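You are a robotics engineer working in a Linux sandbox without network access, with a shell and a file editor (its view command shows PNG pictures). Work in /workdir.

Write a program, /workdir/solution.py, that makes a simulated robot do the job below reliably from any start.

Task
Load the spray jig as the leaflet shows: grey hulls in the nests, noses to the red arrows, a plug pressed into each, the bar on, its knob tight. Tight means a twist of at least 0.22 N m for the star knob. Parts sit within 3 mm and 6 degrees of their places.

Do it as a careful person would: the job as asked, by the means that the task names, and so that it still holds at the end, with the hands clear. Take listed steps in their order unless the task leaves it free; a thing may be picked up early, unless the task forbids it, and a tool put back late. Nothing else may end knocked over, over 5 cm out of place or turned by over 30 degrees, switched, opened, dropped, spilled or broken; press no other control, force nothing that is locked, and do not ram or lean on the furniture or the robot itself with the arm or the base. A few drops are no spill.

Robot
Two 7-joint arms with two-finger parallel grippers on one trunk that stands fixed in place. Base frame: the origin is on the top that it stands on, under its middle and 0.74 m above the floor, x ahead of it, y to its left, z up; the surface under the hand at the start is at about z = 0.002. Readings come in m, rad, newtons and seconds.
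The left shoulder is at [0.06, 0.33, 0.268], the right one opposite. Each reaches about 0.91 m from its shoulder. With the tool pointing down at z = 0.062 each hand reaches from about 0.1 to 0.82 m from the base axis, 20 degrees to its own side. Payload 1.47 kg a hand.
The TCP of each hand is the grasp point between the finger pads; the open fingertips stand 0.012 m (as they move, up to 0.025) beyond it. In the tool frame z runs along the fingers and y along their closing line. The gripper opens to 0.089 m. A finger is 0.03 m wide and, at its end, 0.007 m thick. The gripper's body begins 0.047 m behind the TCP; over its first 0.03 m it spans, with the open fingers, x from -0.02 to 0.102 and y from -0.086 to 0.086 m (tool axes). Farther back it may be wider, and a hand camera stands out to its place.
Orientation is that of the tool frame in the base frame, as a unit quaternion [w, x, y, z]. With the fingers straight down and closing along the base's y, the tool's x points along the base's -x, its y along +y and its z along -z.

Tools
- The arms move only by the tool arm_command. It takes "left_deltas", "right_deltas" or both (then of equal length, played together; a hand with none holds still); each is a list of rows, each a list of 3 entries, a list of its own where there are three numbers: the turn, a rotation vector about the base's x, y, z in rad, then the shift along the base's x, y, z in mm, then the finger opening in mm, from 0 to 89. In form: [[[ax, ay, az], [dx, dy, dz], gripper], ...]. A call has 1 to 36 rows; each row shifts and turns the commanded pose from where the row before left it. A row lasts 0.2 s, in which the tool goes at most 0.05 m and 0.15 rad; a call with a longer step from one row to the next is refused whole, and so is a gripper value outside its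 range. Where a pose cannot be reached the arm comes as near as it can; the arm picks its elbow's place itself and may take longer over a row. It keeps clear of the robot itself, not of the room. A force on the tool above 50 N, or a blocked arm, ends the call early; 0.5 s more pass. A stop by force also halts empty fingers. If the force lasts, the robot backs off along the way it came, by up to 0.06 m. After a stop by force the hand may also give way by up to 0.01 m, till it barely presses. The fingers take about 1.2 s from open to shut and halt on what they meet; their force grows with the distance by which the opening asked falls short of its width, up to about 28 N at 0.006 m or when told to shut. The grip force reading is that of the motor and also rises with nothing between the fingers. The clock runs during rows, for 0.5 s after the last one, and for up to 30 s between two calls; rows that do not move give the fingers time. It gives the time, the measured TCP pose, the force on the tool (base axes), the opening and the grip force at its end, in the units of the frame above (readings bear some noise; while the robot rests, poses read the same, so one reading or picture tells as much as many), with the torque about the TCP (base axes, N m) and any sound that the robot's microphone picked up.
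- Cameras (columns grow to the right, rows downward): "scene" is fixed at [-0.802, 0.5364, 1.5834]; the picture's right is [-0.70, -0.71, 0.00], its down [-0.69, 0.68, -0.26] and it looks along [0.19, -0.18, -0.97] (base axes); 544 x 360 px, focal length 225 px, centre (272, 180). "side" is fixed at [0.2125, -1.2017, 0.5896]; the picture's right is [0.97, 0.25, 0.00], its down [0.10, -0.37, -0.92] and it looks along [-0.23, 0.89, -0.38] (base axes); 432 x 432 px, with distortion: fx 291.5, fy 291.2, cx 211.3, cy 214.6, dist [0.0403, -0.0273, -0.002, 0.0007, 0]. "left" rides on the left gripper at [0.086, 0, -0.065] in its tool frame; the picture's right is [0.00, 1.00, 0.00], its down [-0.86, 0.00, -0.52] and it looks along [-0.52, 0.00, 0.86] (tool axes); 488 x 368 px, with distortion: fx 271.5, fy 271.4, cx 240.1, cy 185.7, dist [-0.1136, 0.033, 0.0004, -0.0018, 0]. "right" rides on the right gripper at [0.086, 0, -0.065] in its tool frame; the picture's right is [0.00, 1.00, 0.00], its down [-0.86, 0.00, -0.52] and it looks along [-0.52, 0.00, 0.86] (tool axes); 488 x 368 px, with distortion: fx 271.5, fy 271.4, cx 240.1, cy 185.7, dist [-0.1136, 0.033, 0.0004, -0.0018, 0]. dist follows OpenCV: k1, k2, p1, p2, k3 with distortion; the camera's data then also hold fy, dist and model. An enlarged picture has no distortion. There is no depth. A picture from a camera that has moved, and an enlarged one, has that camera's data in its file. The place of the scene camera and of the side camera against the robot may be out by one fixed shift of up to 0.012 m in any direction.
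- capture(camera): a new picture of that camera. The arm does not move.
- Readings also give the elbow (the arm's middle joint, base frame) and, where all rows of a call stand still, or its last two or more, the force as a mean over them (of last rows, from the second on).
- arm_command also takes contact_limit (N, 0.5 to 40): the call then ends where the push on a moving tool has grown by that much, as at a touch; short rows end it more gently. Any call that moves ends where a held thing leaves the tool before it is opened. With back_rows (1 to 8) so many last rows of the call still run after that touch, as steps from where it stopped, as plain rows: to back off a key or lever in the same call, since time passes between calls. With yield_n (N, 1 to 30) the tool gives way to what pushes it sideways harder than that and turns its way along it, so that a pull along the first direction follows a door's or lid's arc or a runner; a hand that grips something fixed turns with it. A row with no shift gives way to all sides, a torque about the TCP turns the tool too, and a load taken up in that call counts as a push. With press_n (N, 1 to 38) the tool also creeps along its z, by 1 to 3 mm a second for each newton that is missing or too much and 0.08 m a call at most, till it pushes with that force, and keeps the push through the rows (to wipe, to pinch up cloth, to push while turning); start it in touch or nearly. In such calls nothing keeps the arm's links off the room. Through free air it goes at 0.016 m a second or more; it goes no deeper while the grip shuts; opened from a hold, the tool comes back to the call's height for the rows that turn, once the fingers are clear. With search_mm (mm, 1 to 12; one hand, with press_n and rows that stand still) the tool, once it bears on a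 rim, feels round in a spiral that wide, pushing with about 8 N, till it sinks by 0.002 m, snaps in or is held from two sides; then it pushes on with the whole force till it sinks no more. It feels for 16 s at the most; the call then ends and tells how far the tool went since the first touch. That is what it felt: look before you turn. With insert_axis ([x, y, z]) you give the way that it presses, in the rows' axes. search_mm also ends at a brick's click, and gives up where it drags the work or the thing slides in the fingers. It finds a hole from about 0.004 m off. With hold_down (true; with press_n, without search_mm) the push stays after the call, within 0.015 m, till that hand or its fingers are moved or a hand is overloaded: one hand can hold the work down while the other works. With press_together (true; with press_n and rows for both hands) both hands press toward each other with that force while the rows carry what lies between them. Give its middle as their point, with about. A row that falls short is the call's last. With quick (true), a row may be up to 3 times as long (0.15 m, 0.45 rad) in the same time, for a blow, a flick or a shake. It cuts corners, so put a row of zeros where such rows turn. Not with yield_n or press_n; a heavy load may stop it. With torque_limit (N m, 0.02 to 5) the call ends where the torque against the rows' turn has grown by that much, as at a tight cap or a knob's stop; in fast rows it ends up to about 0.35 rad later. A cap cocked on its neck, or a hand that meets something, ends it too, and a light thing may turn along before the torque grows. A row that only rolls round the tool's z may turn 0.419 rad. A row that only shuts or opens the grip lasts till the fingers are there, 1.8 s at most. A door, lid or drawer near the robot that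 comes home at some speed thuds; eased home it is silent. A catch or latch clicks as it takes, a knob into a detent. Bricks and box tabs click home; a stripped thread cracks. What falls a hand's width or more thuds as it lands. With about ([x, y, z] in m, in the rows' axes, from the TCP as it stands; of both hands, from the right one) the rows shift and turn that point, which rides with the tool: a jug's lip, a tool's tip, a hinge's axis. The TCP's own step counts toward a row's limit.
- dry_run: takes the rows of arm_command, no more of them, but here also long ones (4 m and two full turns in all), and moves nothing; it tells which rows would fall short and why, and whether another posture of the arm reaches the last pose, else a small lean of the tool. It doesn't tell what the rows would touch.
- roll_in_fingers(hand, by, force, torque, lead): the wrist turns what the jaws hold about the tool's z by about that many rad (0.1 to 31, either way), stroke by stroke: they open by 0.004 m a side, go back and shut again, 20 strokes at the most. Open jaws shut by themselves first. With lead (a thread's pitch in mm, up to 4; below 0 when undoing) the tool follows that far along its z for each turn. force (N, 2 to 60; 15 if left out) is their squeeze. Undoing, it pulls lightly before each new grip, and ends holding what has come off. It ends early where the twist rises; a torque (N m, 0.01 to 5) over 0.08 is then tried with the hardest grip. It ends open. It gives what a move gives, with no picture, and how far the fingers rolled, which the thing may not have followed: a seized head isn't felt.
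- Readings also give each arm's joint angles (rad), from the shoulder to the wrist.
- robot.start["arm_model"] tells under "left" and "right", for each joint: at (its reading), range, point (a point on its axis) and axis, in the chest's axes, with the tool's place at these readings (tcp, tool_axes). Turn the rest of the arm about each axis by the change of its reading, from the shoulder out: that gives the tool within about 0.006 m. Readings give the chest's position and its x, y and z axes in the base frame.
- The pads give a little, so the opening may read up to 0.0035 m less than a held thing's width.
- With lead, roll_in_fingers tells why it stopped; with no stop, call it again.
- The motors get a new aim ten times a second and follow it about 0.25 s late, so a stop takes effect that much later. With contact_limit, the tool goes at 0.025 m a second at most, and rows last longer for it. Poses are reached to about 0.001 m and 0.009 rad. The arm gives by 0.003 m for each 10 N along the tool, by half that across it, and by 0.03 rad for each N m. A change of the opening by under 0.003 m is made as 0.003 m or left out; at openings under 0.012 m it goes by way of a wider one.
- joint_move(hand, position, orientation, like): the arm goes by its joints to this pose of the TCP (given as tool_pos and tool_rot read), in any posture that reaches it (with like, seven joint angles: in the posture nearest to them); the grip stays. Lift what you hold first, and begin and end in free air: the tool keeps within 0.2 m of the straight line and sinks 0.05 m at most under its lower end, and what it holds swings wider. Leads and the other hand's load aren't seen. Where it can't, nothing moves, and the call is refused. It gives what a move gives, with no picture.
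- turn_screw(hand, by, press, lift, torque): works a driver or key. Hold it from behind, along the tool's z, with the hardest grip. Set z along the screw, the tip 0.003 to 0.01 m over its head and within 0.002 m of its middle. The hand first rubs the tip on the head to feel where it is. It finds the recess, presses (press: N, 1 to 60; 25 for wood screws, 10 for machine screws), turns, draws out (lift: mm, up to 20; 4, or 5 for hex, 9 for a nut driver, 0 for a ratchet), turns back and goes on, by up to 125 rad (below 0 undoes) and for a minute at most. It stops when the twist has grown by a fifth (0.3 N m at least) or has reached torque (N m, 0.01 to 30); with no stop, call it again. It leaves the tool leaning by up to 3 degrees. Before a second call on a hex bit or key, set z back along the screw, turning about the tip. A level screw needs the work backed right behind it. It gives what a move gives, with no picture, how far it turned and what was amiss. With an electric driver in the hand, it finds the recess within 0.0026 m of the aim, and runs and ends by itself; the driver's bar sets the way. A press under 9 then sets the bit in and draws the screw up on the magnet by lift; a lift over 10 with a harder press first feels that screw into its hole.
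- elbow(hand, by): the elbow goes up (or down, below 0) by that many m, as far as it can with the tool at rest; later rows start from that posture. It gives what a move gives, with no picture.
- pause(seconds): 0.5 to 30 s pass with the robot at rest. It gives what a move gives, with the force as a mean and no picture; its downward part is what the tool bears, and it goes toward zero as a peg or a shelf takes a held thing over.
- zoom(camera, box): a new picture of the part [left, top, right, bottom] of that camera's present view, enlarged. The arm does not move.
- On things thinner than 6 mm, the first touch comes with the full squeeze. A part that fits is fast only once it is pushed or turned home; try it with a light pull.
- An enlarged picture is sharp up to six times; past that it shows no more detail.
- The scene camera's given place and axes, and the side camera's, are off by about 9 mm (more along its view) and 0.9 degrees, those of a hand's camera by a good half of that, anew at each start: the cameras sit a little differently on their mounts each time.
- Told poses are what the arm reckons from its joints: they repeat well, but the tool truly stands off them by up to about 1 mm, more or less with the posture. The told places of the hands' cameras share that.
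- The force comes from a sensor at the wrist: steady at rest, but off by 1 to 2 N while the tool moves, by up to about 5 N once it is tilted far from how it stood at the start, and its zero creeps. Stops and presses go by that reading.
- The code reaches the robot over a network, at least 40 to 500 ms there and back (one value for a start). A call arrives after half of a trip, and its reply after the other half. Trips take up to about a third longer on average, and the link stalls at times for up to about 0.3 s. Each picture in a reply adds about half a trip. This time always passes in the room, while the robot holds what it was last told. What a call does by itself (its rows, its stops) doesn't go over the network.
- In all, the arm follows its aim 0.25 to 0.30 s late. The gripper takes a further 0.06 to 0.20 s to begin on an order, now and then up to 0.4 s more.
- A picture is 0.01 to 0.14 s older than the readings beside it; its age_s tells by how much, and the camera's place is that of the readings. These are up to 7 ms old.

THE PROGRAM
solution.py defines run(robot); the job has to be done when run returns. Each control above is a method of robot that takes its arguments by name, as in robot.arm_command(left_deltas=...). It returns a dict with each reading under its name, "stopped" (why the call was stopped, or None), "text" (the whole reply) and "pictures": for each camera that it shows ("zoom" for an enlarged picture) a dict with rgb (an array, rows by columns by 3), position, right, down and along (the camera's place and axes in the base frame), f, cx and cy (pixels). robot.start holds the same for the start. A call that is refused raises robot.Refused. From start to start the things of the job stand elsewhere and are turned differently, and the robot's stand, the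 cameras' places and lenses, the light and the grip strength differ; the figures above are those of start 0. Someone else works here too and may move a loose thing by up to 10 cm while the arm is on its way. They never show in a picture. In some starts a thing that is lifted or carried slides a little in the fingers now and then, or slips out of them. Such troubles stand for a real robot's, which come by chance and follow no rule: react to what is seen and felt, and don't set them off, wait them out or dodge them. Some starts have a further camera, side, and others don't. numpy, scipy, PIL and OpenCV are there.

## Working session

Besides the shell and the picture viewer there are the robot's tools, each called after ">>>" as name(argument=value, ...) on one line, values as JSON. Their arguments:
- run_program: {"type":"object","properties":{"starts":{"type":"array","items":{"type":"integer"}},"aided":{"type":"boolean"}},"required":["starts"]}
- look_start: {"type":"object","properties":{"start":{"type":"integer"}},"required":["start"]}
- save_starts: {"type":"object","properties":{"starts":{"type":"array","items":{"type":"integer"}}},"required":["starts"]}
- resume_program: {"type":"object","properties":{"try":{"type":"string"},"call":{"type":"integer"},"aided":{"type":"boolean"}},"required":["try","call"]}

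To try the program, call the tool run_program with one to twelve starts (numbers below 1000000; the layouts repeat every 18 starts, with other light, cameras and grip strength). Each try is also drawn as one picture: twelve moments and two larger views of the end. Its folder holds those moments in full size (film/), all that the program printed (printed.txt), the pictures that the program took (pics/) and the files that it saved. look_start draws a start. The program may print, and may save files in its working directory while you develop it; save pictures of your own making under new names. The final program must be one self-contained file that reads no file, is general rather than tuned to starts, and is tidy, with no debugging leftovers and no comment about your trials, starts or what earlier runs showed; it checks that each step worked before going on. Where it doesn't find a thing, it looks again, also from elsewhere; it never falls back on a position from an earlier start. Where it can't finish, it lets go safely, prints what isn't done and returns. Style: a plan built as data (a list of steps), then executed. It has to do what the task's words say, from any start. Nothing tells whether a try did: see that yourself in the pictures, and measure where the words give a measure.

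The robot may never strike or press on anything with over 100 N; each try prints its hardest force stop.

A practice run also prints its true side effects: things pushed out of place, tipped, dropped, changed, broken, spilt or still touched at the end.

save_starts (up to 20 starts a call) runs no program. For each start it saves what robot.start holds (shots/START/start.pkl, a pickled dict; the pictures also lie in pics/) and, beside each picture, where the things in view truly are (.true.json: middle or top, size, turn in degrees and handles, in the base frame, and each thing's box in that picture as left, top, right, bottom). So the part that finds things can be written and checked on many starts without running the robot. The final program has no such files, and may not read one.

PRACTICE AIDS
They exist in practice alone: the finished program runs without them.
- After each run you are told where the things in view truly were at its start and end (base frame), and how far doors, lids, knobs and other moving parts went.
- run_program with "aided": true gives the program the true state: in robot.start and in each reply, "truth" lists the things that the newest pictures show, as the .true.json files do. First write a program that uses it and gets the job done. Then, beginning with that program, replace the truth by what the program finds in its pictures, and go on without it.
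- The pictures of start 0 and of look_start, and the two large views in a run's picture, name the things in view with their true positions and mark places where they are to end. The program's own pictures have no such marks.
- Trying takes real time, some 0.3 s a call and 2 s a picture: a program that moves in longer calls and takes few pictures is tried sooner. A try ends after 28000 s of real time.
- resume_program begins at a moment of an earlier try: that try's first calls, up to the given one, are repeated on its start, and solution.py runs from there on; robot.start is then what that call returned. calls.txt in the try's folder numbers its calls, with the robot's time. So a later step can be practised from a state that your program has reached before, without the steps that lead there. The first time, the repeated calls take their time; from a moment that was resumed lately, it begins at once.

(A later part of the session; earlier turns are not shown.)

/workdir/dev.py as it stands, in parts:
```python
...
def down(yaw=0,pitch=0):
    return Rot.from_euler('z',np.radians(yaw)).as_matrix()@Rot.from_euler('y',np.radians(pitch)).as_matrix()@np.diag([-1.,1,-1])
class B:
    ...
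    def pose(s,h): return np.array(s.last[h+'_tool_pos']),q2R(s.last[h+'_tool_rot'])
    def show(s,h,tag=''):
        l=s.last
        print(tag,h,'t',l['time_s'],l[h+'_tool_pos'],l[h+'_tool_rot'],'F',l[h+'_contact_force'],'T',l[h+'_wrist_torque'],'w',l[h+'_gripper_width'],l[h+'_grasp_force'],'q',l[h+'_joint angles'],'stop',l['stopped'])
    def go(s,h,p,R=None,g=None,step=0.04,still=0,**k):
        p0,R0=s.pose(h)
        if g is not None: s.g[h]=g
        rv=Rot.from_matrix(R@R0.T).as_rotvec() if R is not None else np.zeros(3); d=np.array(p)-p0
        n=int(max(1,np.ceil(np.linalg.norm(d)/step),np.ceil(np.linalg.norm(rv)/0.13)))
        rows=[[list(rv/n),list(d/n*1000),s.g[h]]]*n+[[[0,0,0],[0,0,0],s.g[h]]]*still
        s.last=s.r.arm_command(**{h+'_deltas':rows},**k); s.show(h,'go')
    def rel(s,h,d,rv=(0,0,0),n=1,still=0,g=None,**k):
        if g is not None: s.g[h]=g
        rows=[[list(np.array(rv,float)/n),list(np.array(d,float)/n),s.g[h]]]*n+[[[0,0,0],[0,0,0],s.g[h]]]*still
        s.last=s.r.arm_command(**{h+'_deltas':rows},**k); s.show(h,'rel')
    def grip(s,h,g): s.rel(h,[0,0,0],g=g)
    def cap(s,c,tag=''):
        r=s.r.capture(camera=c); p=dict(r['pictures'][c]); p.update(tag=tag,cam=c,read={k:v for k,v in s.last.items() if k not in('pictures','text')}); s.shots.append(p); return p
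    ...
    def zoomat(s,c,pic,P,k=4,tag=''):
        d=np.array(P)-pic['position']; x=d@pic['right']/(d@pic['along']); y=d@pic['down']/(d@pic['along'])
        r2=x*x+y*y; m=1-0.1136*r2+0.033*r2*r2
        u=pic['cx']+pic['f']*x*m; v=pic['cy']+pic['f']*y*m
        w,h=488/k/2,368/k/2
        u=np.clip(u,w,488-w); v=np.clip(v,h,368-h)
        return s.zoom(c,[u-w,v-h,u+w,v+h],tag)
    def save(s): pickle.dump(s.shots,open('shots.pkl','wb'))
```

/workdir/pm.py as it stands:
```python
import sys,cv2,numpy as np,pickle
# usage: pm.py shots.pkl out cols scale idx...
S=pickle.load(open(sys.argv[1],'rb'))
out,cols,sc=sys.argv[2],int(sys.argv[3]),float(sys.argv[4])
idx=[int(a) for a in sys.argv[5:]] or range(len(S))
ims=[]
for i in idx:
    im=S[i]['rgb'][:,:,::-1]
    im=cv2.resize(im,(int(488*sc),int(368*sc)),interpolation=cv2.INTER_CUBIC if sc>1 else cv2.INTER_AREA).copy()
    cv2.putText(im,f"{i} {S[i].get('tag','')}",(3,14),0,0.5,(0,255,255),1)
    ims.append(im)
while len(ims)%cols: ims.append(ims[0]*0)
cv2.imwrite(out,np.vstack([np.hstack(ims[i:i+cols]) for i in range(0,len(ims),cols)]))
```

>>> run_program(starts=[0])

```text
start 0: the program ran to its end; ended at 105 s after 72 calls; force stops 0; side effects: none; picture: runs/005_start0/film.png
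truly, at the start (base frame, m): primed hull middle [0.313, 0.486, 0.017], turned -70.0 degrees; primed hull middle [0.338, 0.408, 0.017], turned -75.0 degrees; primed hull middle [0.456, -0.237, 0.017], turned 100.0 degrees; primed hull middle [0.468, -0.318, 0.017], turned -84.0 degrees; clamp bar middle [0.438, 0.065, 0.008], turned -96.0 degrees; masking plug middle [0.224, 0.372, 0.015], turned -72.0 degrees; masking plug middle [0.338, -0.254, 0.015], turned -82.0 degrees; masking plug middle [0.349, -0.335, 0.015], turned -82.0 degrees; star knob middle [0.158, -0.115, 0.011], turned 157.0 degrees; blue kitting tray middle [0.283, 0.434, 0.007], turned -72.0 degrees; leaflet middle [0.599, 0.06, 0.133], turned -91.0 degrees
truly, at the end (base frame, m): primed hull middle [0.313, 0.486, 0.017], turned -70.0 degrees; primed hull middle [0.338, 0.408, 0.017], turned -75.0 degrees; primed hull middle [0.456, -0.237, 0.017], turned 100.0 degrees; primed hull middle [0.468, -0.318, 0.017], turned -84.0 degrees; clamp bar middle [0.438, 0.065, 0.008], turned -96.0 degrees; masking plug middle [0.224, 0.372, 0.015], turned -72.0 degrees; masking plug middle [0.338, -0.254, 0.015], turned -82.0 degrees; masking plug middle [0.349, -0.335, 0.015], turned -82.0 degrees; star knob middle [0.158, -0.115, 0.011], turned 157.0 degrees; leaflet middle [0.599, 0.06, 0.133], turned -91.0 degrees; blue kitting tray middle [0.283, 0.434, 0.007], turned -72.0 degrees; blue kitting tray middle [0.418, -0.284, 0.007], turned -82.0 degrees
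[ 0.33   -0.0005  0.1495] [[ 3.800e-03 -8.556e-01 -5.176e-01]
 [-1.000e+00  7.000e-04 -8.500e-03]
 [ 7.700e-03  5.176e-01 -8.556e-01]]
1 0 {} [-0.32 -0.52  0.2 ] [-0.1  0.4  0.8] 10.6
1 0 {} [-0.9  0.2 -0.1] [-0.9  1.3 -3.1] 11.9
1 0 {} [-0.46 -0.21  0.5 ] [-1.3  1.2 -2.2] 13.2
1 0 {} [-0.11  0.09  0.3 ] [-2.1  2.5  4.4] 14.4
1 1 {} [-0.69 -0.26  0.1 ] [-1.2  1.5 -2.3] 15.9
1 1 {} [-0.56 -0.9   0.4 ] [-0.5  0.1  3. ] 17.4
1 1 {} [-0.05 -0.6   0.3 ] [-0.5 -0.3  2. ] 18.9
1 1 {} [-0.86 -0.11 -0.2 ] [-1.   0.4  4.2] 20.4
1 3 {} [-0.17 -0.44  0.3 ] [-0.7 -0.1 -0.6] 22.2
1 3 {} [-0.69 -0.17  0.3 ] [-0.8 -0.3  2.2] 24.1
1 3 {} [ 0.08 -0.3   0.3 ] [-2.3  2.1 -3.3] 26.0
1 3 {} [-0.47 -0.35  0.6 ] [-0.8 -0.6  2.2] 27.9
4 3 {} [-0.47  0.06  0.3 ] [-0.5 -0.7 -1.8] 30.4
4 3 {} [-0.43 -0.49  0.4 ] [ 0.5 -0.2 -3.5] 32.9
4 3 {} [ 0.07 -0.57  0.1 ] [ 0.3 -1.  -3. ] 35.4
4 3 {} [ 0.14 -0.96  0.1 ] [ 0.2 -1.1 -4.8] 37.8
10 3 {} [ 0.35 -1.19  0.4 ] [ 1.1 -1.4 -4.6] 41.5
10 3 {} [ 0.26 -0.13  0.3 ] [ 0.5 -1.4 -4. ] 45.2
10 3 {} [0.32 0.15 0.3 ] [ 0.6 -1.  -2.5] 48.9
10 3 {} [ 0.79 -0.52  0.2 ] [ 0.5 -1.3 -1.7] 52.6
30 3 {} [ 2.35 -0.31  1.5 ] [-0.  -0.6  0.8] 60.3
30 3 {} [ 2.96 -1.92 -0.1 ] [-0.1 -0.8  1.2] 68.0
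30 3 {} [ 2.07 -2.89  1.  ] [-0.2 -0.4  0.6] 75.7
30 3 {} [ 2.18 -2.27  0.8 ] [-0.5  0.4  0. ] 83.4
3 3 {'contact_limit': 10} [ 2.19 -2.01  0.4 ] [-0.2  0.3  2.4] 85.8
3 3 {'contact_limit': 10} [ 2.61 -2.5   0.3 ] [-1.2  1.7  1.6] 88.3
3 3 {'contact_limit': 10} [ 2.41 -2.04  0.  ] [-0.1  1.4  1.2] 90.8
3 3 {'contact_limit': 10} [ 2.07 -1.73 -0.1 ] [-0.7  2.3  2.4] 93.3
hop [ 2.13 -1.76  0.  ] [-0.8  2.4  2. ]
hop [ 1.77 -2.19  0.  ] [-1.   2.4  7.4]
hop [ 2.28 -1.85  0.6 ] [-0.6  2.3  6.5]
hop [ 1.97 -1.94  0.8 ] [-0.3  1.9  1.1]
hop [ 2.22 -1.91  0.7 ] [-0.4  1.9  0.5]
hop [ 2.1  -1.63  0.3 ] [-0.3  1.9  1.5]
```

```bash
cd /workdir; cat runs/005_start0/printed.txt
```

```text
[ 0.33   -0.0005  0.1495] [[ 3.800e-03 -8.556e-01 -5.176e-01]
 [-1.000e+00  7.000e-04 -8.500e-03]
 [ 7.700e-03  5.176e-01 -8.556e-01]]
1 0 {} [-0.32 -0.52  0.2 ] [-0.1  0.4  0.8] 10.6
1 0 {} [-0.9  0.2 -0.1] [-0.9  1.3 -3.1] 11.9
1 0 {} [-0.46 -0.21  0.5 ] [-1.3  1.2 -2.2] 13.2
1 0 {} [-0.11  0.09  0.3 ] [-2.1  2.5  4.4] 14.4
1 1 {} [-0.69 -0.26  0.1 ] [-1.2  1.5 -2.3] 15.9
1 1 {} [-0.56 -0.9   0.4 ] [-0.5  0.1  3. ] 17.4
1 1 {} [-0.05 -0.6   0.3 ] [-0.5 -0.3  2. ] 18.9
1 1 {} [-0.86 -0.11 -0.2 ] [-1.   0.4  4.2] 20.4
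1 3 {} [-0.17 -0.44  0.3 ] [-0.7 -0.1 -0.6] 22.2
1 3 {} [-0.69 -0.17  0.3 ] [-0.8 -0.3  2.2] 24.1
1 3 {} [ 0.08 -0.3   0.3 ] [-2.3  2.1 -3.3] 26.0
1 3 {} [-0.47 -0.35  0.6 ] [-0.8 -0.6  2.2] 27.9
4 3 {} [-0.47  0.06  0.3 ] [-0.5 -0.7 -1.8] 30.4
4 3 {} [-0.43 -0.49  0.4 ] [ 0.5 -0.2 -3.5] 32.9
4 3 {} [ 0.07 -0.57  0.1 ] [ 0.3 -1.  -3. ] 35.4
4 3 {} [ 0.14 -0.96  0.1 ] [ 0.2 -1.1 -4.8] 37.8
10 3 {} [ 0.35 -1.19  0.4 ] [ 1.1 -1.4 -4.6] 41.5
10 3 {} [ 0.26 -0.13  0.3 ] [ 0.5 -1.4 -4. ] 45.2
10 3 {} [0.32 0.15 0.3 ] [ 0.6 -1.  -2.5] 48.9
10 3 {} [ 0.79 -0.52  0.2 ] [ 0.5 -1.3 -1.7] 52.6
30 3 {} [ 2.35 -0.31  1.5 ] [-0.  -0.6  0.8] 60.3
30 3 {} [ 2.96 -1.92 -0.1 ] [-0.1 -0.8  1.2] 68.0
30 3 {} [ 2.07 -2.89  1.  ] [-0.2 -0.4  0.6] 75.7
30 3 {} [ 2.18 -2.27  0.8 ] [-0.5  0.4  0. ] 83.4
3 3 {'contact_limit': 10} [ 2.19 -2.01  0.4 ] [-0.2  0.3  2.4] 85.8
3 3 {'contact_limit': 10} [ 2.61 -2.5   0.3 ] [-1.2  1.7  1.6] 88.3
3 3 {'contact_limit': 10} [ 2.41 -2.04  0.  ] [-0.1  1.4  1.2] 90.8
3 3 {'contact_limit': 10} [ 2.07 -1.73 -0.1 ] [-0.7  2.3  2.4] 93.3
hop [ 2.13 -1.76  0.  ] [-0.8  2.4  2. ]
hop [ 1.77 -2.19  0.  ] [-1.   2.4  7.4]
hop [ 2.28 -1.85  0.6 ] [-0.6  2.3  6.5]
hop [ 1.97 -1.94  0.8 ] [-0.3  1.9  1.1]
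hop [ 2.22 -1.91  0.7 ] [-0.4  1.9  0.5]
hop [ 2.1  -1.63  0.3 ] [-0.3  1.9  1.5]
```

```bash
cd /workdir; python3 - <<'E'
s=open('dev.py').read()
s=s.replace("""        rows=[[list(rv/n),list(d/n*1000),s.g[h]]]*n+[[[0,0,0],[0,0,0],s.g[h]]]*still
        s.last=s.r.arm_command(**{h+'_deltas':rows},**k); s.show(h,'go')""","""        s.rel(h,d*1000,rv,n,still,**k)""")
s=s.replace("""        rows=[[list(np.array(rv,float)/n),list(np.array(d,float)/n),s.g[h]]]*n+[[[0,0,0],[0,0,0],s.g[h]]]*still
""","""        t=np.linspace(0,1,n+1)[:,None]
        A=np.diff(np.round(t*np.array(rv,float),3),axis=0); D=np.diff(np.round(t*np.array(d,float),1),axis=0)
        rows=[[a.tolist(),x.tolist(),s.g[h]] for a,x in zip(A,D)]+[[[0,0,0],[0,0,0],s.g[h]]]*still
""")
s=s.replace("""        print(tag,h,'t',l['time_s'],l[h+'_tool_pos'],l[h+'_tool_rot'],'F',l[h+'_contact_force'],'T',l[h+'_wrist_torque'],'w',l[h+'_gripper_width'],l[h+'_grasp_force'],'q',l[h+'_joint angles'],'stop',l['stopped'])""",
"""        extra={k:v for k,v in l.items() if not k.startswith(('left','right','chest')) and k not in('text','pictures','truth','time_s','stopped')}
        if tag or l['stopped'] or extra: print(tag,l['time_s'],l[h+'_tool_pos'],'F',l[h+'_contact_force'],'T',l[h+'_wrist_torque'],'w',l[h+'_gripper_width'],l[h+'_grasp_force'],l['stopped'] or '',extra or '')""")
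s=s.replace("def rel(s,h,d,rv=(0,0,0),n=1,still=0,g=None,**k):","def rel(s,h,d,rv=(0,0,0),n=1,still=0,g=None,tag='',**k):").replace("s.show(h,'rel')","s.show(h,tag)")
open('dev.py','w').write(s)
E
cat > solution.py <<'E'
exec(open('/workdir/dev.py').read())
def run(robot):
    b=B(robot); h='right'
    b.go('left',[0.3,0.45,0.3],down())
    try:
        b.go(h,[0.33,-0.1,0.25],down(-90))
        b.go(h,[0.4,-0.2,0.2],down(-174))
        for (x,y,a,off,ny,ty) in ((0.468,-0.318,6,0.02,-0.120,-180),(0.456,-0.237,10,-0.02,-0.046,0)):
            e=np.array([np.cos(np.radians(a)),np.sin(np.radians(a))]); p=np.array([x,y])+off*e
            b.go(h,[*p,0.1],down(a-180),g=66,still=2)
            b.go(h,[*p,0.035],down(a-180),still=2,contact_limit=5,tag='down')
            b.rel(h,[0,0,0],g=0,tag='grip')
            b.rel(h,[0,0,70],n=3,still=2,tag='lift')
            b.cap(h,'inhand')
            b.go(h,[0.34,0.0581+ny,0.11],down(-90))
            b.go(h,[0.3152+0.025,0.0581+ny,0.11],down(ty),still=2)
            b.go(h,[0.3152+0.025,0.0581+ny,0.05],down(ty),still=2,tag='over')
            b.cap(h,'over')
            b.rel(h,[0,0,-15],n=8,still=2,contact_limit=4,tag='seat')
            b.cap(h,'seat')
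            b.rel(h,[0,0,0],g=60,tag='open')
            b.rel(h,[0,0,70],n=3,still=2)
            b.cap(h,'placed')
            b.go(h,[0.34,-0.1,0.13],down(-90))
        b.go(h,[0.349,-0.335,0.1],down(-180),g=45,still=2)
        b.go(h,[0.349,-0.335,0.040],down(-180),still=2,contact_limit=5,tag='plug')
        b.rel(h,[0,0,0],g=0,tag='grip')
        b.rel(h,[0,0,70],n=3,still=2,tag='lift')
        b.cap(h,'inhand')
        b.go(h,[0.3152,0.0581-0.12,0.11],down(-180),still=2)
        b.go(h,[0.3152,0.0581-0.12,0.07],down(-180),still=2,tag='over')
        b.cap(h,'over')
        b.rel(h,[0,0,-15],n=10,still=2,contact_limit=3,tag='touch')
        for i in range(8): b.rel(h,[0,0,-1.5],still=2,tag='push')
        b.cap(h,'pushed')
        b.rel(h,[0,0,5],n=2,g=40,still=3,tag='open')
        b.rel(h,[0,0,50],n=3,still=2)
        b.cap(h,'placed')
        b.go(h,[0.438,0.065,0.13],down(-96),g=45,still=2)
        b.cap(h,'bar')
        b.go(h,[0.438,0.065,0.029],down(-96),still=2,contact_limit=5,tag='bar')
        b.rel(h,[0,0,0],g=0,tag='grip')
        b.rel(h,[0,0,80],n=4,still=3,tag='lift')
        b.cap(h,'inhand')
        b.go(h,[0.3152,0.0581,0.11],down(-90),still=2)
        b.go(h,[0.3152,0.0581,0.094],down(-90),still=2,tag='over')
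        b.cap(h,'over')
        b.rel(h,[0,0,-28],n=14,still=2,contact_limit=4,tag='seat')
        b.cap(h,'seat')
        b.rel(h,[0,0,0],g=36,tag='open')
        b.rel(h,[0,0,70],n=3,still=2)
        b.cap(h,'placed')
        b.go(h,[0.158,-0.115,0.13],down(-203),g=56,still=2)
        b.cap(h,'knob')
        b.go(h,[0.158,-0.115,0.033],down(-203),still=2,contact_limit=5,tag='knob')
        b.rel(h,[0,0,0],g=0,tag='grip')
        b.rel(h,[0,0,90],n=4,still=3,tag='lift')
        b.cap(h,'inhand')
        b.go(h,[0.3152,0.0581,0.2],down(-180),still=2)
        b.last=robot.joint_move(hand='left',position=[0.3152,0.19,0.17],orientation=list(Rot.from_matrix(down(-90,-75)).as_quat()[[3,0,1,2]]))
        pic=b.cap('left','side'); b.zoomat('left',pic,[0.3152,0.0581,0.18],5,'side')
        b.go(h,[0.3152,0.0581,0.105],down(-180),still=2)
        b.cap(h,'over')
        b.rel(h,[0,0,-15],n=10,still=2,contact_limit=3,tag='touch')
        pic=b.cap('left','side'); b.zoomat('left',pic,[0.3152,0.0581,0.06],5,'side')
    finally:
        b.save()
E
```

```text
(no output)
```

>>> run_program(starts=[0])

```text
start 0: the program ran to its end; ended at 150 s after 83 calls; force stops 1, the hardest at 50 N; side effects: jig knob is still touched; picture: runs/006_start0/film.png
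truly, at the start (base frame, m): primed hull middle [0.313, 0.486, 0.017], turned -70.0 degrees; primed hull middle [0.338, 0.408, 0.017], turned -75.0 degrees; primed hull middle [0.456, -0.237, 0.017], turned 100.0 degrees; primed hull middle [0.468, -0.318, 0.017], turned -84.0 degrees; clamp bar middle [0.438, 0.065, 0.008], turned -96.0 degrees; masking plug middle [0.224, 0.372, 0.015], turned -72.0 degrees; masking plug middle [0.338, -0.254, 0.015], turned -82.0 degrees; masking plug middle [0.349, -0.335, 0.015], turned -82.0 degrees; star knob middle [0.158, -0.115, 0.011], turned 157.0 degrees; blue kitting tray middle [0.283, 0.434, 0.007], turned -72.0 degrees; leaflet middle [0.599, 0.06, 0.133], turned -91.0 degrees
truly, at the end (base frame, m): primed hull middle [0.313, 0.486, 0.017], turned -70.0 degrees; primed hull middle [0.338, 0.408, 0.017], turned -75.0 degrees; primed hull middle [0.32, 0.013, 0.021], turned -90.0 degrees; primed hull middle [0.321, -0.06, 0.021], turned -90.0 degrees; clamp bar middle [0.315, 0.059, 0.048], turned -90.0 degrees; masking plug middle [0.338, -0.254, 0.015], turned -82.0 degrees; masking plug middle [0.317, -0.06, 0.033], turned -82.0 degrees; star knob middle [0.315, 0.06, 0.072], turned -180.0 degrees; leaflet middle [0.599, 0.06, 0.133], turned -91.0 degrees; blue kitting tray middle [0.283, 0.434, 0.007], turned -72.0 degrees; blue kitting tray middle [0.418, -0.284, 0.007], turned -82.0 degrees
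0646, 0.029] F [-0.2, 0.4, 0.2] T [-0.06, 0.01, 0.02] w 0.0199 27.8  {'stops so far': '1, the hardest at 50 N'}
lift 111.2 [0.4378, 0.065, 0.1091] F [0.3, 0.5, -2.1] T [-0.08, 0.04, -0.01] w 0.0199 27.8  {'stops so far': '1, the hardest at 50 N'}
 113.5 [0.3153, 0.0574, 0.1101] F [0.6, 0.2, -2.2] T [-0.03, 0.1, 0.0] w 0.0199 27.5  {'stops so far': '1, the hardest at 50 N'}
over 114.8 [0.3147, 0.0585, 0.0939] F [0.2, 0.3, -2.4] T [-0.05, 0.03, -0.02] w 0.0199 27.8  {'stops so far': '1, the hardest at 50 N'}
seat 118.8 [0.3149, 0.0585, 0.0699] F [-0.1, 0.1, -2.2] T [0.05, 0.0, -0.01] w 0.0199 28.1 stopped in row 15 (right hand): the force on the tool changed by as much as was asked; the commanded pose now lies on the row's line, as far along as the tool got {'stops so far': '1, the hardest at 50 N', 'stopped in row 15 (right hand)': "the force on the tool changed by as much as was asked; the commanded pose now lies on the row's line, as far along as the tool got"}
open 120.5 [0.315, 0.0584, 0.0701] F [-0.3, -0.4, -0.4] T [0.05, -0.03, -0.01] w 0.0355 0.1  {'stops so far': '1, the hardest at 50 N'}
 122.3 [0.3151, 0.0589, 0.1399] F [0.2, -0.1, -0.6] T [0.02, 0.03, -0.01] w 0.0355 0.1  {'stops so far': '1, the hardest at 50 N'}
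 126.9 [0.158, -0.1156, 0.1295] F [-0.2, 0.1, 0.3] T [-0.02, -0.02, -0.01] w 0.0558 0.0  {'stops so far': '1, the hardest at 50 N'}
knob 132.9 [0.1582, -0.1147, 0.0335] F [0.1, 0.0, 0.3] T [-0.01, 0.02, 0.0] w 0.0558 0.1  {'stops so far': '1, the hardest at 50 N'}
grip 134.4 [0.1583, -0.1146, 0.0335] F [0.2, 0.1, 0.5] T [-0.01, 0.02, -0.01] w 0.032 28.1  {'stops so far': '1, the hardest at 50 N'}
lift 136.6 [0.1583, -0.1149, 0.1232] F [0.3, 0.0, -0.4] T [0.0, 0.05, -0.02] w 0.032 27.8  {'stops so far': '1, the hardest at 50 N'}
 139.4 [0.3155, 0.0584, 0.1998] F [0.1, 0.2, -0.1] T [-0.04, 0.02, -0.01] w 0.032 27.9  {'stops so far': '1, the hardest at 50 N'}
 146.5 [0.3146, 0.0579, 0.1053] F [0.1, -0.3, 0.3] T [0.03, 0.02, -0.02] w 0.032 28.2  {'stops so far': '1, the hardest at 50 N'}
touch 149.3 [0.3147, 0.0594, 0.0956] F [0.1, 0.5, 0.5] T [0.04, 0.02, 0.01] w 0.032 28.1 stopped in row 8 (right hand): the force on the tool changed by as much as was asked; the commanded pose now lies on the row's line, as far along as the tool got {'stops so far': '1, the hardest at 50 N', 'stopped in row 8 (right hand)': "the force on the tool changed by as much as was asked; the commanded pose now lies on the row's line, as far along as the tool got"}
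```

```bash
cd /workdir; cat runs/006_start0/printed.txt; tail -2 runs/006_start0/calls.txt; python3 pm.py runs/006_start0/shots.pkl a.png 5 0.7
```

```text
down 14.0 [0.4875, -0.316, 0.035] F [0.0, -0.2, 0.3] T [0.03, 0.0, 0.0] w 0.0659 0.1  
grip 16.1 [0.4876, -0.316, 0.0352] F [0.0, 0.1, 0.4] T [-0.01, 0.0, 0.0] w 0.0495 27.1  
lift 17.9 [0.4879, -0.3161, 0.1054] F [0.1, 0.1, -0.9] T [0.0, -0.01, 0.0] w 0.0495 27.2  
over 26.6 [0.3398, -0.0621, 0.0506] F [0.0, -0.1, -1.1] T [0.0, -0.02, 0.0] w 0.0495 27.5  
seat 29.3 [0.3406, -0.0612, 0.0394] F [0.4, 0.1, 0.5] T [0.09, -0.07, 0.01] w 0.0495 27.4 stopped in row 8 (right hand): the force on the tool changed by as much as was asked; the commanded pose now lies on the row's line, as far along as the tool got {'stopped in row 8 (right hand)': "the force on the tool changed by as much as was asked; the commanded pose now lies on the row's line, as far along as the tool got"}
open 31.0 [0.3404, -0.0612, 0.0394] F [0.1, -0.1, 0.3] T [0.02, 0.02, 0.0] w 0.0601 0.1  
down 43.5 [0.4357, -0.2403, 0.0348] F [0.0, 0.1, 0.2] T [-0.01, -0.01, 0.01] w 0.0659 0.0  
grip 45.6 [0.4357, -0.2403, 0.035] F [0.0, 0.1, 0.5] T [-0.01, 0.01, 0.0] w 0.0495 27.9  
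lift 47.4 [0.4353, -0.2404, 0.1048] F [0.1, 0.1, -0.6] T [-0.01, 0.03, 0.0] w 0.0495 26.5  
over 56.3 [0.3398, 0.0116, 0.0501] F [0.0, 0.3, -0.4] T [-0.05, -0.02, 0.0] w 0.0495 27.5  
seat 59.0 [0.3404, 0.0129, 0.0387] F [-0.2, 1.1, 0.9] T [-0.06, -0.06, -0.08] w 0.0495 27.1 stopped in row 9 (right hand): the force on the tool changed by as much as was asked; the commanded pose now lies on the row's line, as far along as the tool got {'stopped in row 9 (right hand)': "the force on the tool changed by as much as was asked; the commanded pose now lies on the row's line, as far along as the tool got"}
open 60.8 [0.3404, 0.0129, 0.0387] F [-0.2, 0.5, 0.4] T [-0.07, -0.04, 0.0] w 0.0601 0.0  
plug 73.4 [0.3491, -0.3344, 0.0404] F [0.0, 0.2, 0.2] T [-0.03, 0.0, 0.0] w 0.0449 0.1  
grip 75.0 [0.3492, -0.3346, 0.0403] F [-0.4, 0.1, 0.5] T [-0.02, -0.06, 0.0] w 0.025 27.6  
lift 76.7 [0.3487, -0.3347, 0.1104] F [-0.3, -0.3, -0.3] T [0.04, -0.04, 0.0] w 0.025 28.3  
over 81.0 [0.3152, -0.0625, 0.07] F [0.1, -0.3, -0.3] T [0.04, 0.02, 0.0] w 0.0257 28.3  
touch 83.8 [0.316, -0.0617, 0.0599] F [0.4, -0.5, 1.2] T [0.07, 0.06, 0.0] w 0.0257 27.3 stopped in row 9 (right hand): the force on the tool changed by as much as was asked; the commanded pose now lies on the row's line, as far along as the tool got {'stopped in row 9 (right hand)': "the force on the tool changed by as much as was asked; the commanded pose now lies on the row's line, as far along as the tool got"}
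push 85.2 [0.3158, -0.0618, 0.0599] F [0.7, 0.5, 2.7] T [0.04, 0.02, 0.01] w 0.0257 27.6  
push 86.5 [0.3162, -0.061, 0.0595] F [-1.4, -1.4, 9.2] T [-0.05, 0.11, 0.0] w 0.0257 28.1  
push 87.9 [0.3163, -0.0608, 0.0594] F [-2.5, -2.3, 12.9] T [-0.1, 0.14, 0.0] w 0.0257 27.9  
push 89.2 [0.3159, -0.061, 0.0585] F [-3.4, -2.7, 16.2] T [-0.17, 0.17, -0.01] w 0.0257 27.9  {'heard': 'snap'}
push 90.6 [0.3161, -0.0608, 0.0585] F [-5.8, -3.5, 20.2] T [-0.22, 0.24, -0.01] w 0.0257 27.6  
push 91.9 [0.3163, -0.0607, 0.0585] F [-7.0, -4.9, 26.5] T [-0.25, 0.25, -0.02] w 0.0257 28.4  
push 93.4 [0.3167, -0.0602, 0.0584] F [-6.9, -7.7, 30.0] T [-0.27, 0.24, 0.0] w 0.0257 28.5  
push 94.8 [0.3172, -0.0599, 0.0582] F [-8.0, -9.8, 36.3] T [-0.23, 0.27, -0.02] w 0.0257 27.8  
open 96.2 [0.3163, -0.0599, 0.0555] F [0.0, 0.0, -0.2] T [0.0, 0.0, 0.0] w 0.0367 1.1 stopped in row 2 (right hand): the force on the tool passed its limit at 50 N (the readings are from after the stop); the commanded pose is now the measured one {'stops so far': '1, the hardest at 50 N', 'stopped in row 2 (right hand)': 'the force on the tool passed its limit at 50 N (the readings are from after the stop); the commanded pose is now the measured one'}
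 97.9 [0.3169, -0.0599, 0.1063] F [0.0, 0.0, 0.2] T [0.0, 0.0, -0.01] w 0.0402 0.0  {'stops so far': '1, the hardest at 50 N'}
 101.8 [0.4378, 0.0654, 0.1294] F [0.3, 0.0, 0.0] T [-0.01, 0.05, -0.01] w 0.0452 0.1  {'stops so far': '1, the hardest at 50 N'}
bar 107.3 [0.438, 0.0645, 0.0291] F [0.6, 0.2, 0.2] T [-0.03, 0.09, -0.01] w 0.0452 0.1  {'stops so far': '1, the hardest at 50 N'}
grip 109.1 [0.4377, 0.0646, 0.029] F [-0.2, 0.4, 0.2] T [-0.06, 0.01, 0.02] w 0.0199 27.8  {'stops so far': '1, the hardest at 50 N'}
lift 111.2 [0.4378, 0.065, 0.1091] F [0.3, 0.5, -2.1] T [-0.08, 0.04, -0.01] w 0.0199 27.8  {'stops so far': '1, the hardest at 50 N'}
 113.5 [0.3153, 0.0574, 0.1101] F [0.6, 0.2, -2.2] T [-0.03, 0.1, 0.0] w 0.0199 27.5  {'stops so far': '1, the hardest at 50 N'}
over 114.8 [0.3147, 0.0585, 0.0939] F [0.2, 0.3, -2.4] T [-0.05, 0.03, -0.02] w 0.0199 27.8  {'stops so far': '1, the hardest at 50 N'}
seat 118.8 [0.3149, 0.0585, 0.0699] F [-0.1, 0.1, -2.2] T [0.05, 0.0, -0.01] w 0.0199 28.1 stopped in row 15 (right hand): the force on the tool changed by as much as was asked; the commanded pose now lies on the row's line, as far along as the tool got {'stops so far': '1, the hardest at 50 N', 'stopped in row 15 (right hand)': "the force on the tool changed by as much as was asked; the commanded pose now lies on the row's line, as far along as the tool got"}
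open 120.5 [0.315, 0.0584, 0.0701] F [-0.3, -0.4, -0.4] T [0.05, -0.03, -0.01] w 0.0355 0.1  {'stops so far': '1, the hardest at 50 N'}
 122.3 [0.3151, 0.0589, 0.1399] F [0.2, -0.1, -0.6] T [0.02, 0.03, -0.01] w 0.0355 0.1  {'stops so far': '1, the hardest at 50 N'}
 126.9 [0.158, -0.1156, 0.1295] F [-0.2, 0.1, 0.3] T [-0.02, -0.02, -0.01] w 0.0558 0.0  {'stops so far': '1, the hardest at 50 N'}
knob 132.9 [0.1582, -0.1147, 0.0335] F [0.1, 0.0, 0.3] T [-0.01, 0.02, 0.0] w 0.0558 0.1  {'stops so far': '1, the hardest at 50 N'}
grip 134.4 [0.1583, -0.1146, 0.0335] F [0.2, 0.1, 0.5] T [-0.01, 0.02, -0.01] w 0.032 28.1  {'stops so far': '1, the hardest at 50 N'}
lift 136.6 [0.1583, -0.1149, 0.1232] F [0.3, 0.0, -0.4] T [0.0, 0.05, -0.02] w 0.032 27.8  {'stops so far': '1, the hardest at 50 N'}
 139.4 [0.3155, 0.0584, 0.1998] F [0.1, 0.2, -0.1] T [-0.04, 0.02, -0.01] w 0.032 27.9  {'stops so far': '1, the hardest at 50 N'}
 146.5 [0.3146, 0.0579, 0.1053] F [0.1, -0.3, 0.3] T [0.03, 0.02, -0.02] w 0.032 28.2  {'stops so far': '1, the hardest at 50 N'}
touch 149.3 [0.3147, 0.0594, 0.0956] F [0.1, 0.5, 0.5] T [0.04, 0.02, 0.01] w 0.032 28.1 stopped in row 8 (right hand): the force on the tool changed by as much as was asked; the commanded pose now lies on the row's line, as far along as the tool got {'stops so far': '1, the hardest at 50 N', 'stopped in row 8 (right hand)': "the force on the tool changed by as much as was asked; the commanded pose now lies on the row's line, as far along as the tool got"}
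82 149.5 s capture
83 149.8 s zoom
```

View /workdir/a.png

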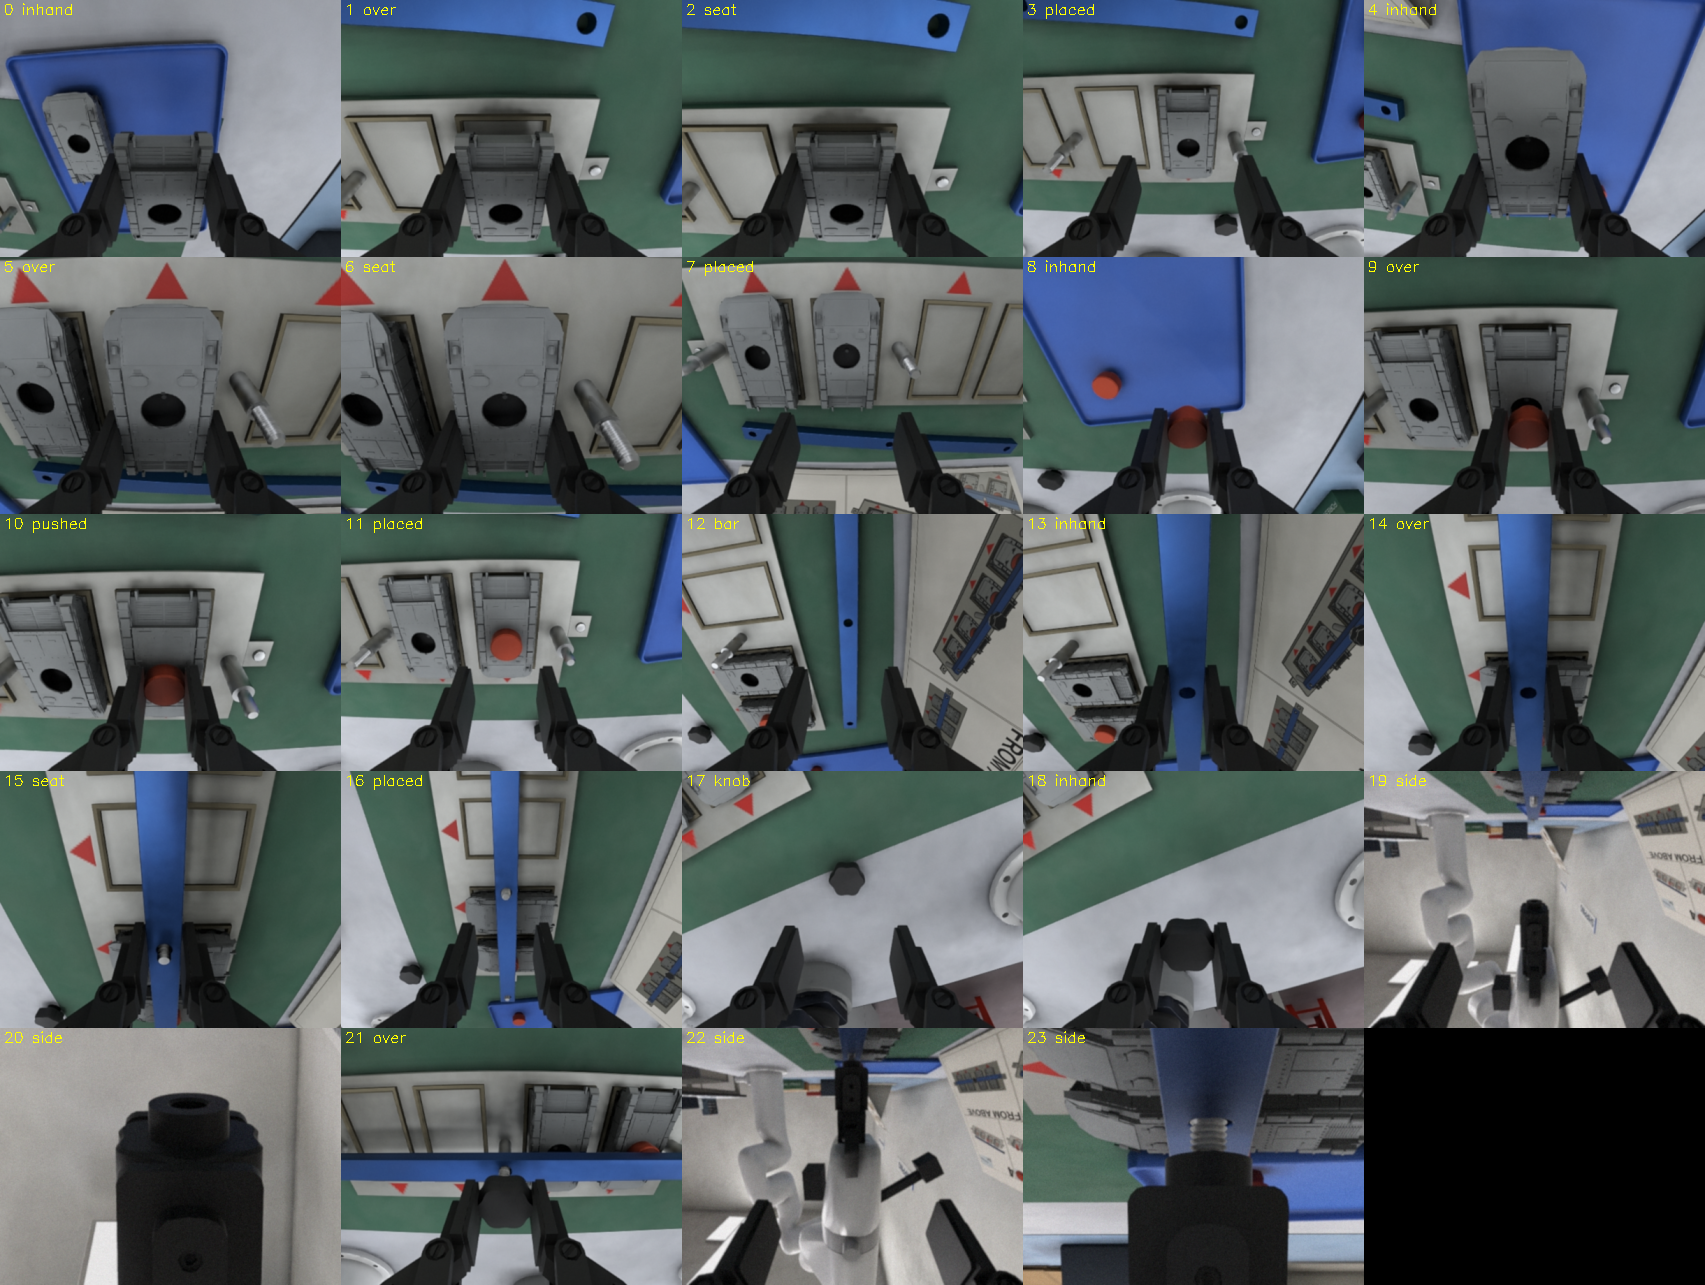

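```bash
cd /workdir; sed -i "s/k.startswith(('left','right','chest'))/k.startswith(('left','right','chest','stop'))/" dev.py; cat > solution.py <<'E'
exec(open('/workdir/dev.py').read())
def run(robot):
    robot.start=robot.pause(seconds=0.5)
    b=B(robot); h='right'; b.g[h]=0
    try:
        for i in range(4):
            b.last=robot.roll_in_fingers(hand=h,by=15,force=15,torque=0.3,lead=1.25)
            b.show(h,'roll'); print(b.last['right_joint angles'],b.last['right_tool_rot'], [l for l in b.last['text'].split('\n') if not l.startswith(('left_','right_','chest'))])
            pic=b.cap('left','side'); b.zoomat('left',pic,[0.3152,0.0581,0.06],5,'side'); b.cap(h)
    finally:
        b.save()
E
```

```text
(no output)
```

>>> resume_program(try="006_start0", call=83)

```text
start 0: the program ran to its end; ended at 337 s after 17 calls; force stops 1, the hardest at 50 N; side effects: none; picture: runs/007_start0/film.png
truly, at the start (base frame, m): primed hull middle [0.313, 0.486, 0.017], turned -70.0 degrees; primed hull middle [0.338, 0.408, 0.017], turned -75.0 degrees; primed hull middle [0.456, -0.237, 0.017], turned 100.0 degrees; primed hull middle [0.468, -0.318, 0.017], turned -84.0 degrees; clamp bar middle [0.438, 0.065, 0.008], turned -96.0 degrees; masking plug middle [0.224, 0.372, 0.015], turned -72.0 degrees; masking plug middle [0.338, -0.254, 0.015], turned -82.0 degrees; masking plug middle [0.349, -0.335, 0.015], turned -82.0 degrees; star knob middle [0.158, -0.115, 0.011], turned 157.0 degrees; blue kitting tray middle [0.283, 0.434, 0.007], turned -72.0 degrees; leaflet middle [0.599, 0.06, 0.133], turned -91.0 degrees
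truly, at the end (base frame, m): primed hull middle [0.313, 0.486, 0.017], turned -70.0 degrees; primed hull middle [0.338, 0.408, 0.017], turned -75.0 degrees; primed hull middle [0.32, 0.013, 0.021], turned -90.0 degrees; primed hull middle [0.321, -0.06, 0.021], turned -90.0 degrees; clamp bar middle [0.315, 0.059, 0.048], turned -90.0 degrees; masking plug middle [0.338, -0.254, 0.015], turned -82.0 degrees; masking plug middle [0.317, -0.06, 0.033], turned -82.0 degrees; star knob middle [0.315, 0.06, 0.065], turned 152.0 degrees; leaflet middle [0.599, 0.06, 0.133], turned -91.0 degrees; blue kitting tray middle [0.283, 0.434, 0.007], turned -72.0 degrees; blue kitting tray middle [0.418, -0.284, 0.007], turned -82.0 degrees
roll 214.0 [0.315, 0.0595, 0.0929] F [0.3, -0.1, 0.1] T [0.02, 0.05, -0.01] w 0.0484 0.0  {'fingers rolled': 14.992, 'strokes': 7}
[0.517, 0.201, 0.482, 2.25, -0.157, 0.707, 0.407] [0.0, 0.939, 0.344, 0.008] ['time_s: 214.0', 'stops so far: 1, the hardest at 50 N', 'fingers rolled: 14.992', 'strokes: 7']
roll 271.7 [0.3147, 0.0591, 0.0907] F [0.4, 0.2, 0.5] T [-0.02, 0.06, -0.01] w 0.0484 0.1  {'fingers rolled': 14.992, 'strokes': 6}
[0.81, 0.183, 0.185, 2.255, -0.066, 0.691, 2.775] [0.009, -0.647, 0.762, -0.002] ['time_s: 271.7', 'stops so far: 1, the hardest at 50 N', 'fingers rolled: 14.992', 'strokes: 6']
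roll 321.5 [0.315, 0.0597, 0.0891] F [-0.2, -0.3, 0.4] T [0.05, -0.02, -0.01] w 0.0484 0.1 the twist at the wrist rose to the torque asked for {'fingers rolled': 7.662, 'strokes': 5}
[0.576, 0.204, 0.424, 2.25, -0.152, 0.696, 0.48] [0.001, 0.951, 0.309, 0.01] ['time_s: 321.5', 'stops so far: 1, the hardest at 50 N', 'fingers rolled: 7.662', 'strokes: 5', 'stopped: the twist at the wrist rose to the torque asked for']
roll 335.5 [0.3151, 0.0597, 0.089] F [0.0, 0.0, 0.2] T [0.01, 0.02, -0.02] w 0.0484 0.1 the twist at the wrist rose to the torque asked for {'fingers rolled': 0.017, 'strokes': 2}
[0.581, 0.204, 0.417, 2.25, -0.148, 0.698, 0.536] [0.001, 0.96, 0.28, 0.009] ['time_s: 335.5', 'stops so far: 1, the hardest at 50 N', 'fingers rolled: 0.017', 'strokes: 2', 'stopped: the twist at the wrist rose to the torque asked for']
```

```bash
cd /workdir; cat > solution.py <<'E'
exec(open('/workdir/dev.py').read())
import re
def run(robot):
    b=B(robot)
    b.go('left',[0.3,0.40,0.25],down(90)); b.go('left',[0.3,0.40,0.25],down(180))
    b.go('right',[0.3,-0.2,0.25],down(-90)); b.go('right',[0.3,-0.3,0.25],down(-180))
    for h,sg in(('right',-1),('left',1)):
        b.go(h,[0.25,sg*0.1,0.2],down(sg*180))
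        p0=b.pose(h)[0]
        for P in ([0.022,-0.182],[0.108,-0.02],[0.125,0.032],[0.141,0.087],[0.179,-0.23],[0.164,-0.175],[0.08,-0.12],[0.0,-0.12]):
            out=[]
            for psi in (0,60,120,180,240,300):
                d=(np.array([*P,0.15])-p0)*1000
                t=robot.dry_run(**{h+'_deltas':[[[0,0,np.radians(sg*(psi-180))],[0,0,0],50],[[0,0,0],d.tolist(),50],[[0,0,0],[0,0,-117],50]]})['text']
                t=t.replace(h+' hand would fall short: ','').replace('every row is in reach','OK').replace('another posture of the arm reaches the last pose','ALT').replace("the arm would meet the robot's body",'body').replace('(1 is at the shoulder)','').replace('short by','').replace('row ','')
                out.append(f'{sg*psi}:{t}')
            print(h,P,' | '.join(out))
        b.go(h,[0.3,sg*0.4,0.25],down(sg*180))
    b.go('right',[0.25,-0.1,0.25],down(-150,0)); b.cap('right')
    b.go('right',[0.25,-0.1,0.2],down(-180,-25)); b.cap('right')
    b.save()
E
```

```text
(no output)
```

>>> run_program(starts=[1])

```text
start 1: the program ran to its end; ended at 73 s after 108 calls; force stops 0; side effects: none; picture: runs/008_start1/film.png
truly, at the start (base frame, m): primed hull middle [0.37, 0.366, 0.017], turned -111.0 degrees; primed hull middle [0.338, 0.291, 0.017], turned -116.0 degrees; primed hull middle [0.38, -0.288, 0.017], turned 103.0 degrees; primed hull middle [0.395, -0.369, 0.017], turned -81.0 degrees; clamp bar middle [0.455, -0.004, 0.008], turned -87.0 degrees; masking plug middle [0.262, -0.311, 0.015], turned -79.0 degrees; masking plug middle [0.277, -0.391, 0.015], turned -79.0 degrees; star knob middle [0.022, -0.182, 0.011], turned 49.0 degrees; blue kitting tray middle [0.312, 0.346, 0.007], turned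 -113.0 degrees; leaflet middle [0.598, 0.01, 0.133], turned -90.0 degrees; blue kitting tray middle [0.343, -0.337, 0.007], turned -79.0 degrees
truly, at the end (base frame, m): primed hull middle [0.37, 0.366, 0.017], turned -111.0 degrees; primed hull middle [0.338, 0.291, 0.017], turned -116.0 degrees; primed hull middle [0.38, -0.288, 0.017], turned 103.0 degrees; primed hull middle [0.395, -0.369, 0.017], turned -81.0 degrees; clamp bar middle [0.455, -0.004, 0.008], turned -87.0 degrees; masking plug middle [0.262, -0.311, 0.015], turned -79.0 degrees; masking plug middle [0.277, -0.391, 0.015], turned -79.0 degrees; star knob middle [0.022, -0.182, 0.011], turned 49.0 degrees; blue kitting tray middle [0.312, 0.346, 0.007], turned -113.0 degrees; blue kitting tray middle [0.343, -0.337, 0.007], turned -79.0 degrees; leaflet middle [0.598, 0.01, 0.133], turned -90.0 degrees
 turned by [-0.262, 0.0, 0.0] rad about the base axes) | 60:2, 3 (2: the arm would meet the other arm;  0.114 m and 0.0 rad; no clear posture reaches the last pose from here; it does with the tool turned by [-0.454, 0.262, 0.0] rad about the base axes) | 120:2, 3 (2: the arm would meet the other arm;  0.074 m and 0.0 rad; no clear posture reaches the last pose from here; it does with the tool turned by [-0.227, -0.14, 0.0] rad about the base axes) | 180:2, 3 (2: body;  0.086 m and 0.0 rad; no clear posture reaches the last pose from here; it does with the tool turned by [-0.192, -0.192, 0.0] rad about the base axes) | 240:2, 3 (2: the arm would meet the other arm;  0.063 m and 0.0 rad; no clear posture reaches the last pose from here; it does with the tool turned by [-0.122, -0.227, 0.0] rad about the base axes) | 300:2, 3 (2: body;  0.077 m and 0.0 rad; no clear posture reaches the last pose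 from here; it does with the tool turned by [-0.14, 0.227, 0.0] rad about the base axes)
left [0.108, -0.02] 0:3 (3: body;  0.048 m and 0.0 rad; no clear posture reaches the last pose from here; it does with the tool turned by [-0.192, 0.192, 0.0] rad about the base axes) | 60:OK | 120:OK | 180:OK | 240:OK | 300:OK
left [0.125, 0.032] 0:OK | 60:OK | 120:OK | 180:OK | 240:OK | 300:OK
left [0.141, 0.087] 0:OK | 60:OK | 120:OK | 180:OK | 240:OK | 300:OK
left [0.179, -0.23] 0:2, 3 (2: the arm would meet the other arm;  0.046 m and 0.0 rad; ALT) | 60:3 (3: the arm would meet the other arm;  0.113 m and 0.0 rad; no clear posture reaches the last pose from here; it does with the tool turned by [-0.227, 0.122, 0.0] rad about the base axes) | 120:3 (3: body;  0.004 m and 0.0 rad; no clear posture reaches the last pose from here; it does with the tool turned by [-0.227, -0.14, 0.0] rad about the base axes) | 180:OK | 240:OK | 300:3 (3: the arm would meet the other arm;  0.038 m and 0.0 rad; no clear posture reaches the last pose from here; it does with the tool turned by [-0.14, 0.227, 0.0] rad about the base axes)
left [0.164, -0.175] 0:OK | 60:2 (2: the arm would meet the other arm;  0.033 m and 0.0 rad; ALT) | 120:OK | 180:OK | 240:OK | 300:OK
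left [0.08, -0.12] 0:OK | 60:2 (2: the arm would meet the other arm;  0.029 m and 0.0 rad; ALT) | 120:OK | 180:OK | 240:OK | 300:3 (3: body;  0.028 m and 0.0 rad; ALT)
left [0.0, -0.12] 0:OK | 60:OK | 120:2 (2: the arm would meet the other arm;  0.036 m and 0.0 rad; ALT) | 180:OK | 240:OK | 300:2, 3 (2: body;  0.061 m and 0.0 rad; ALT)
```

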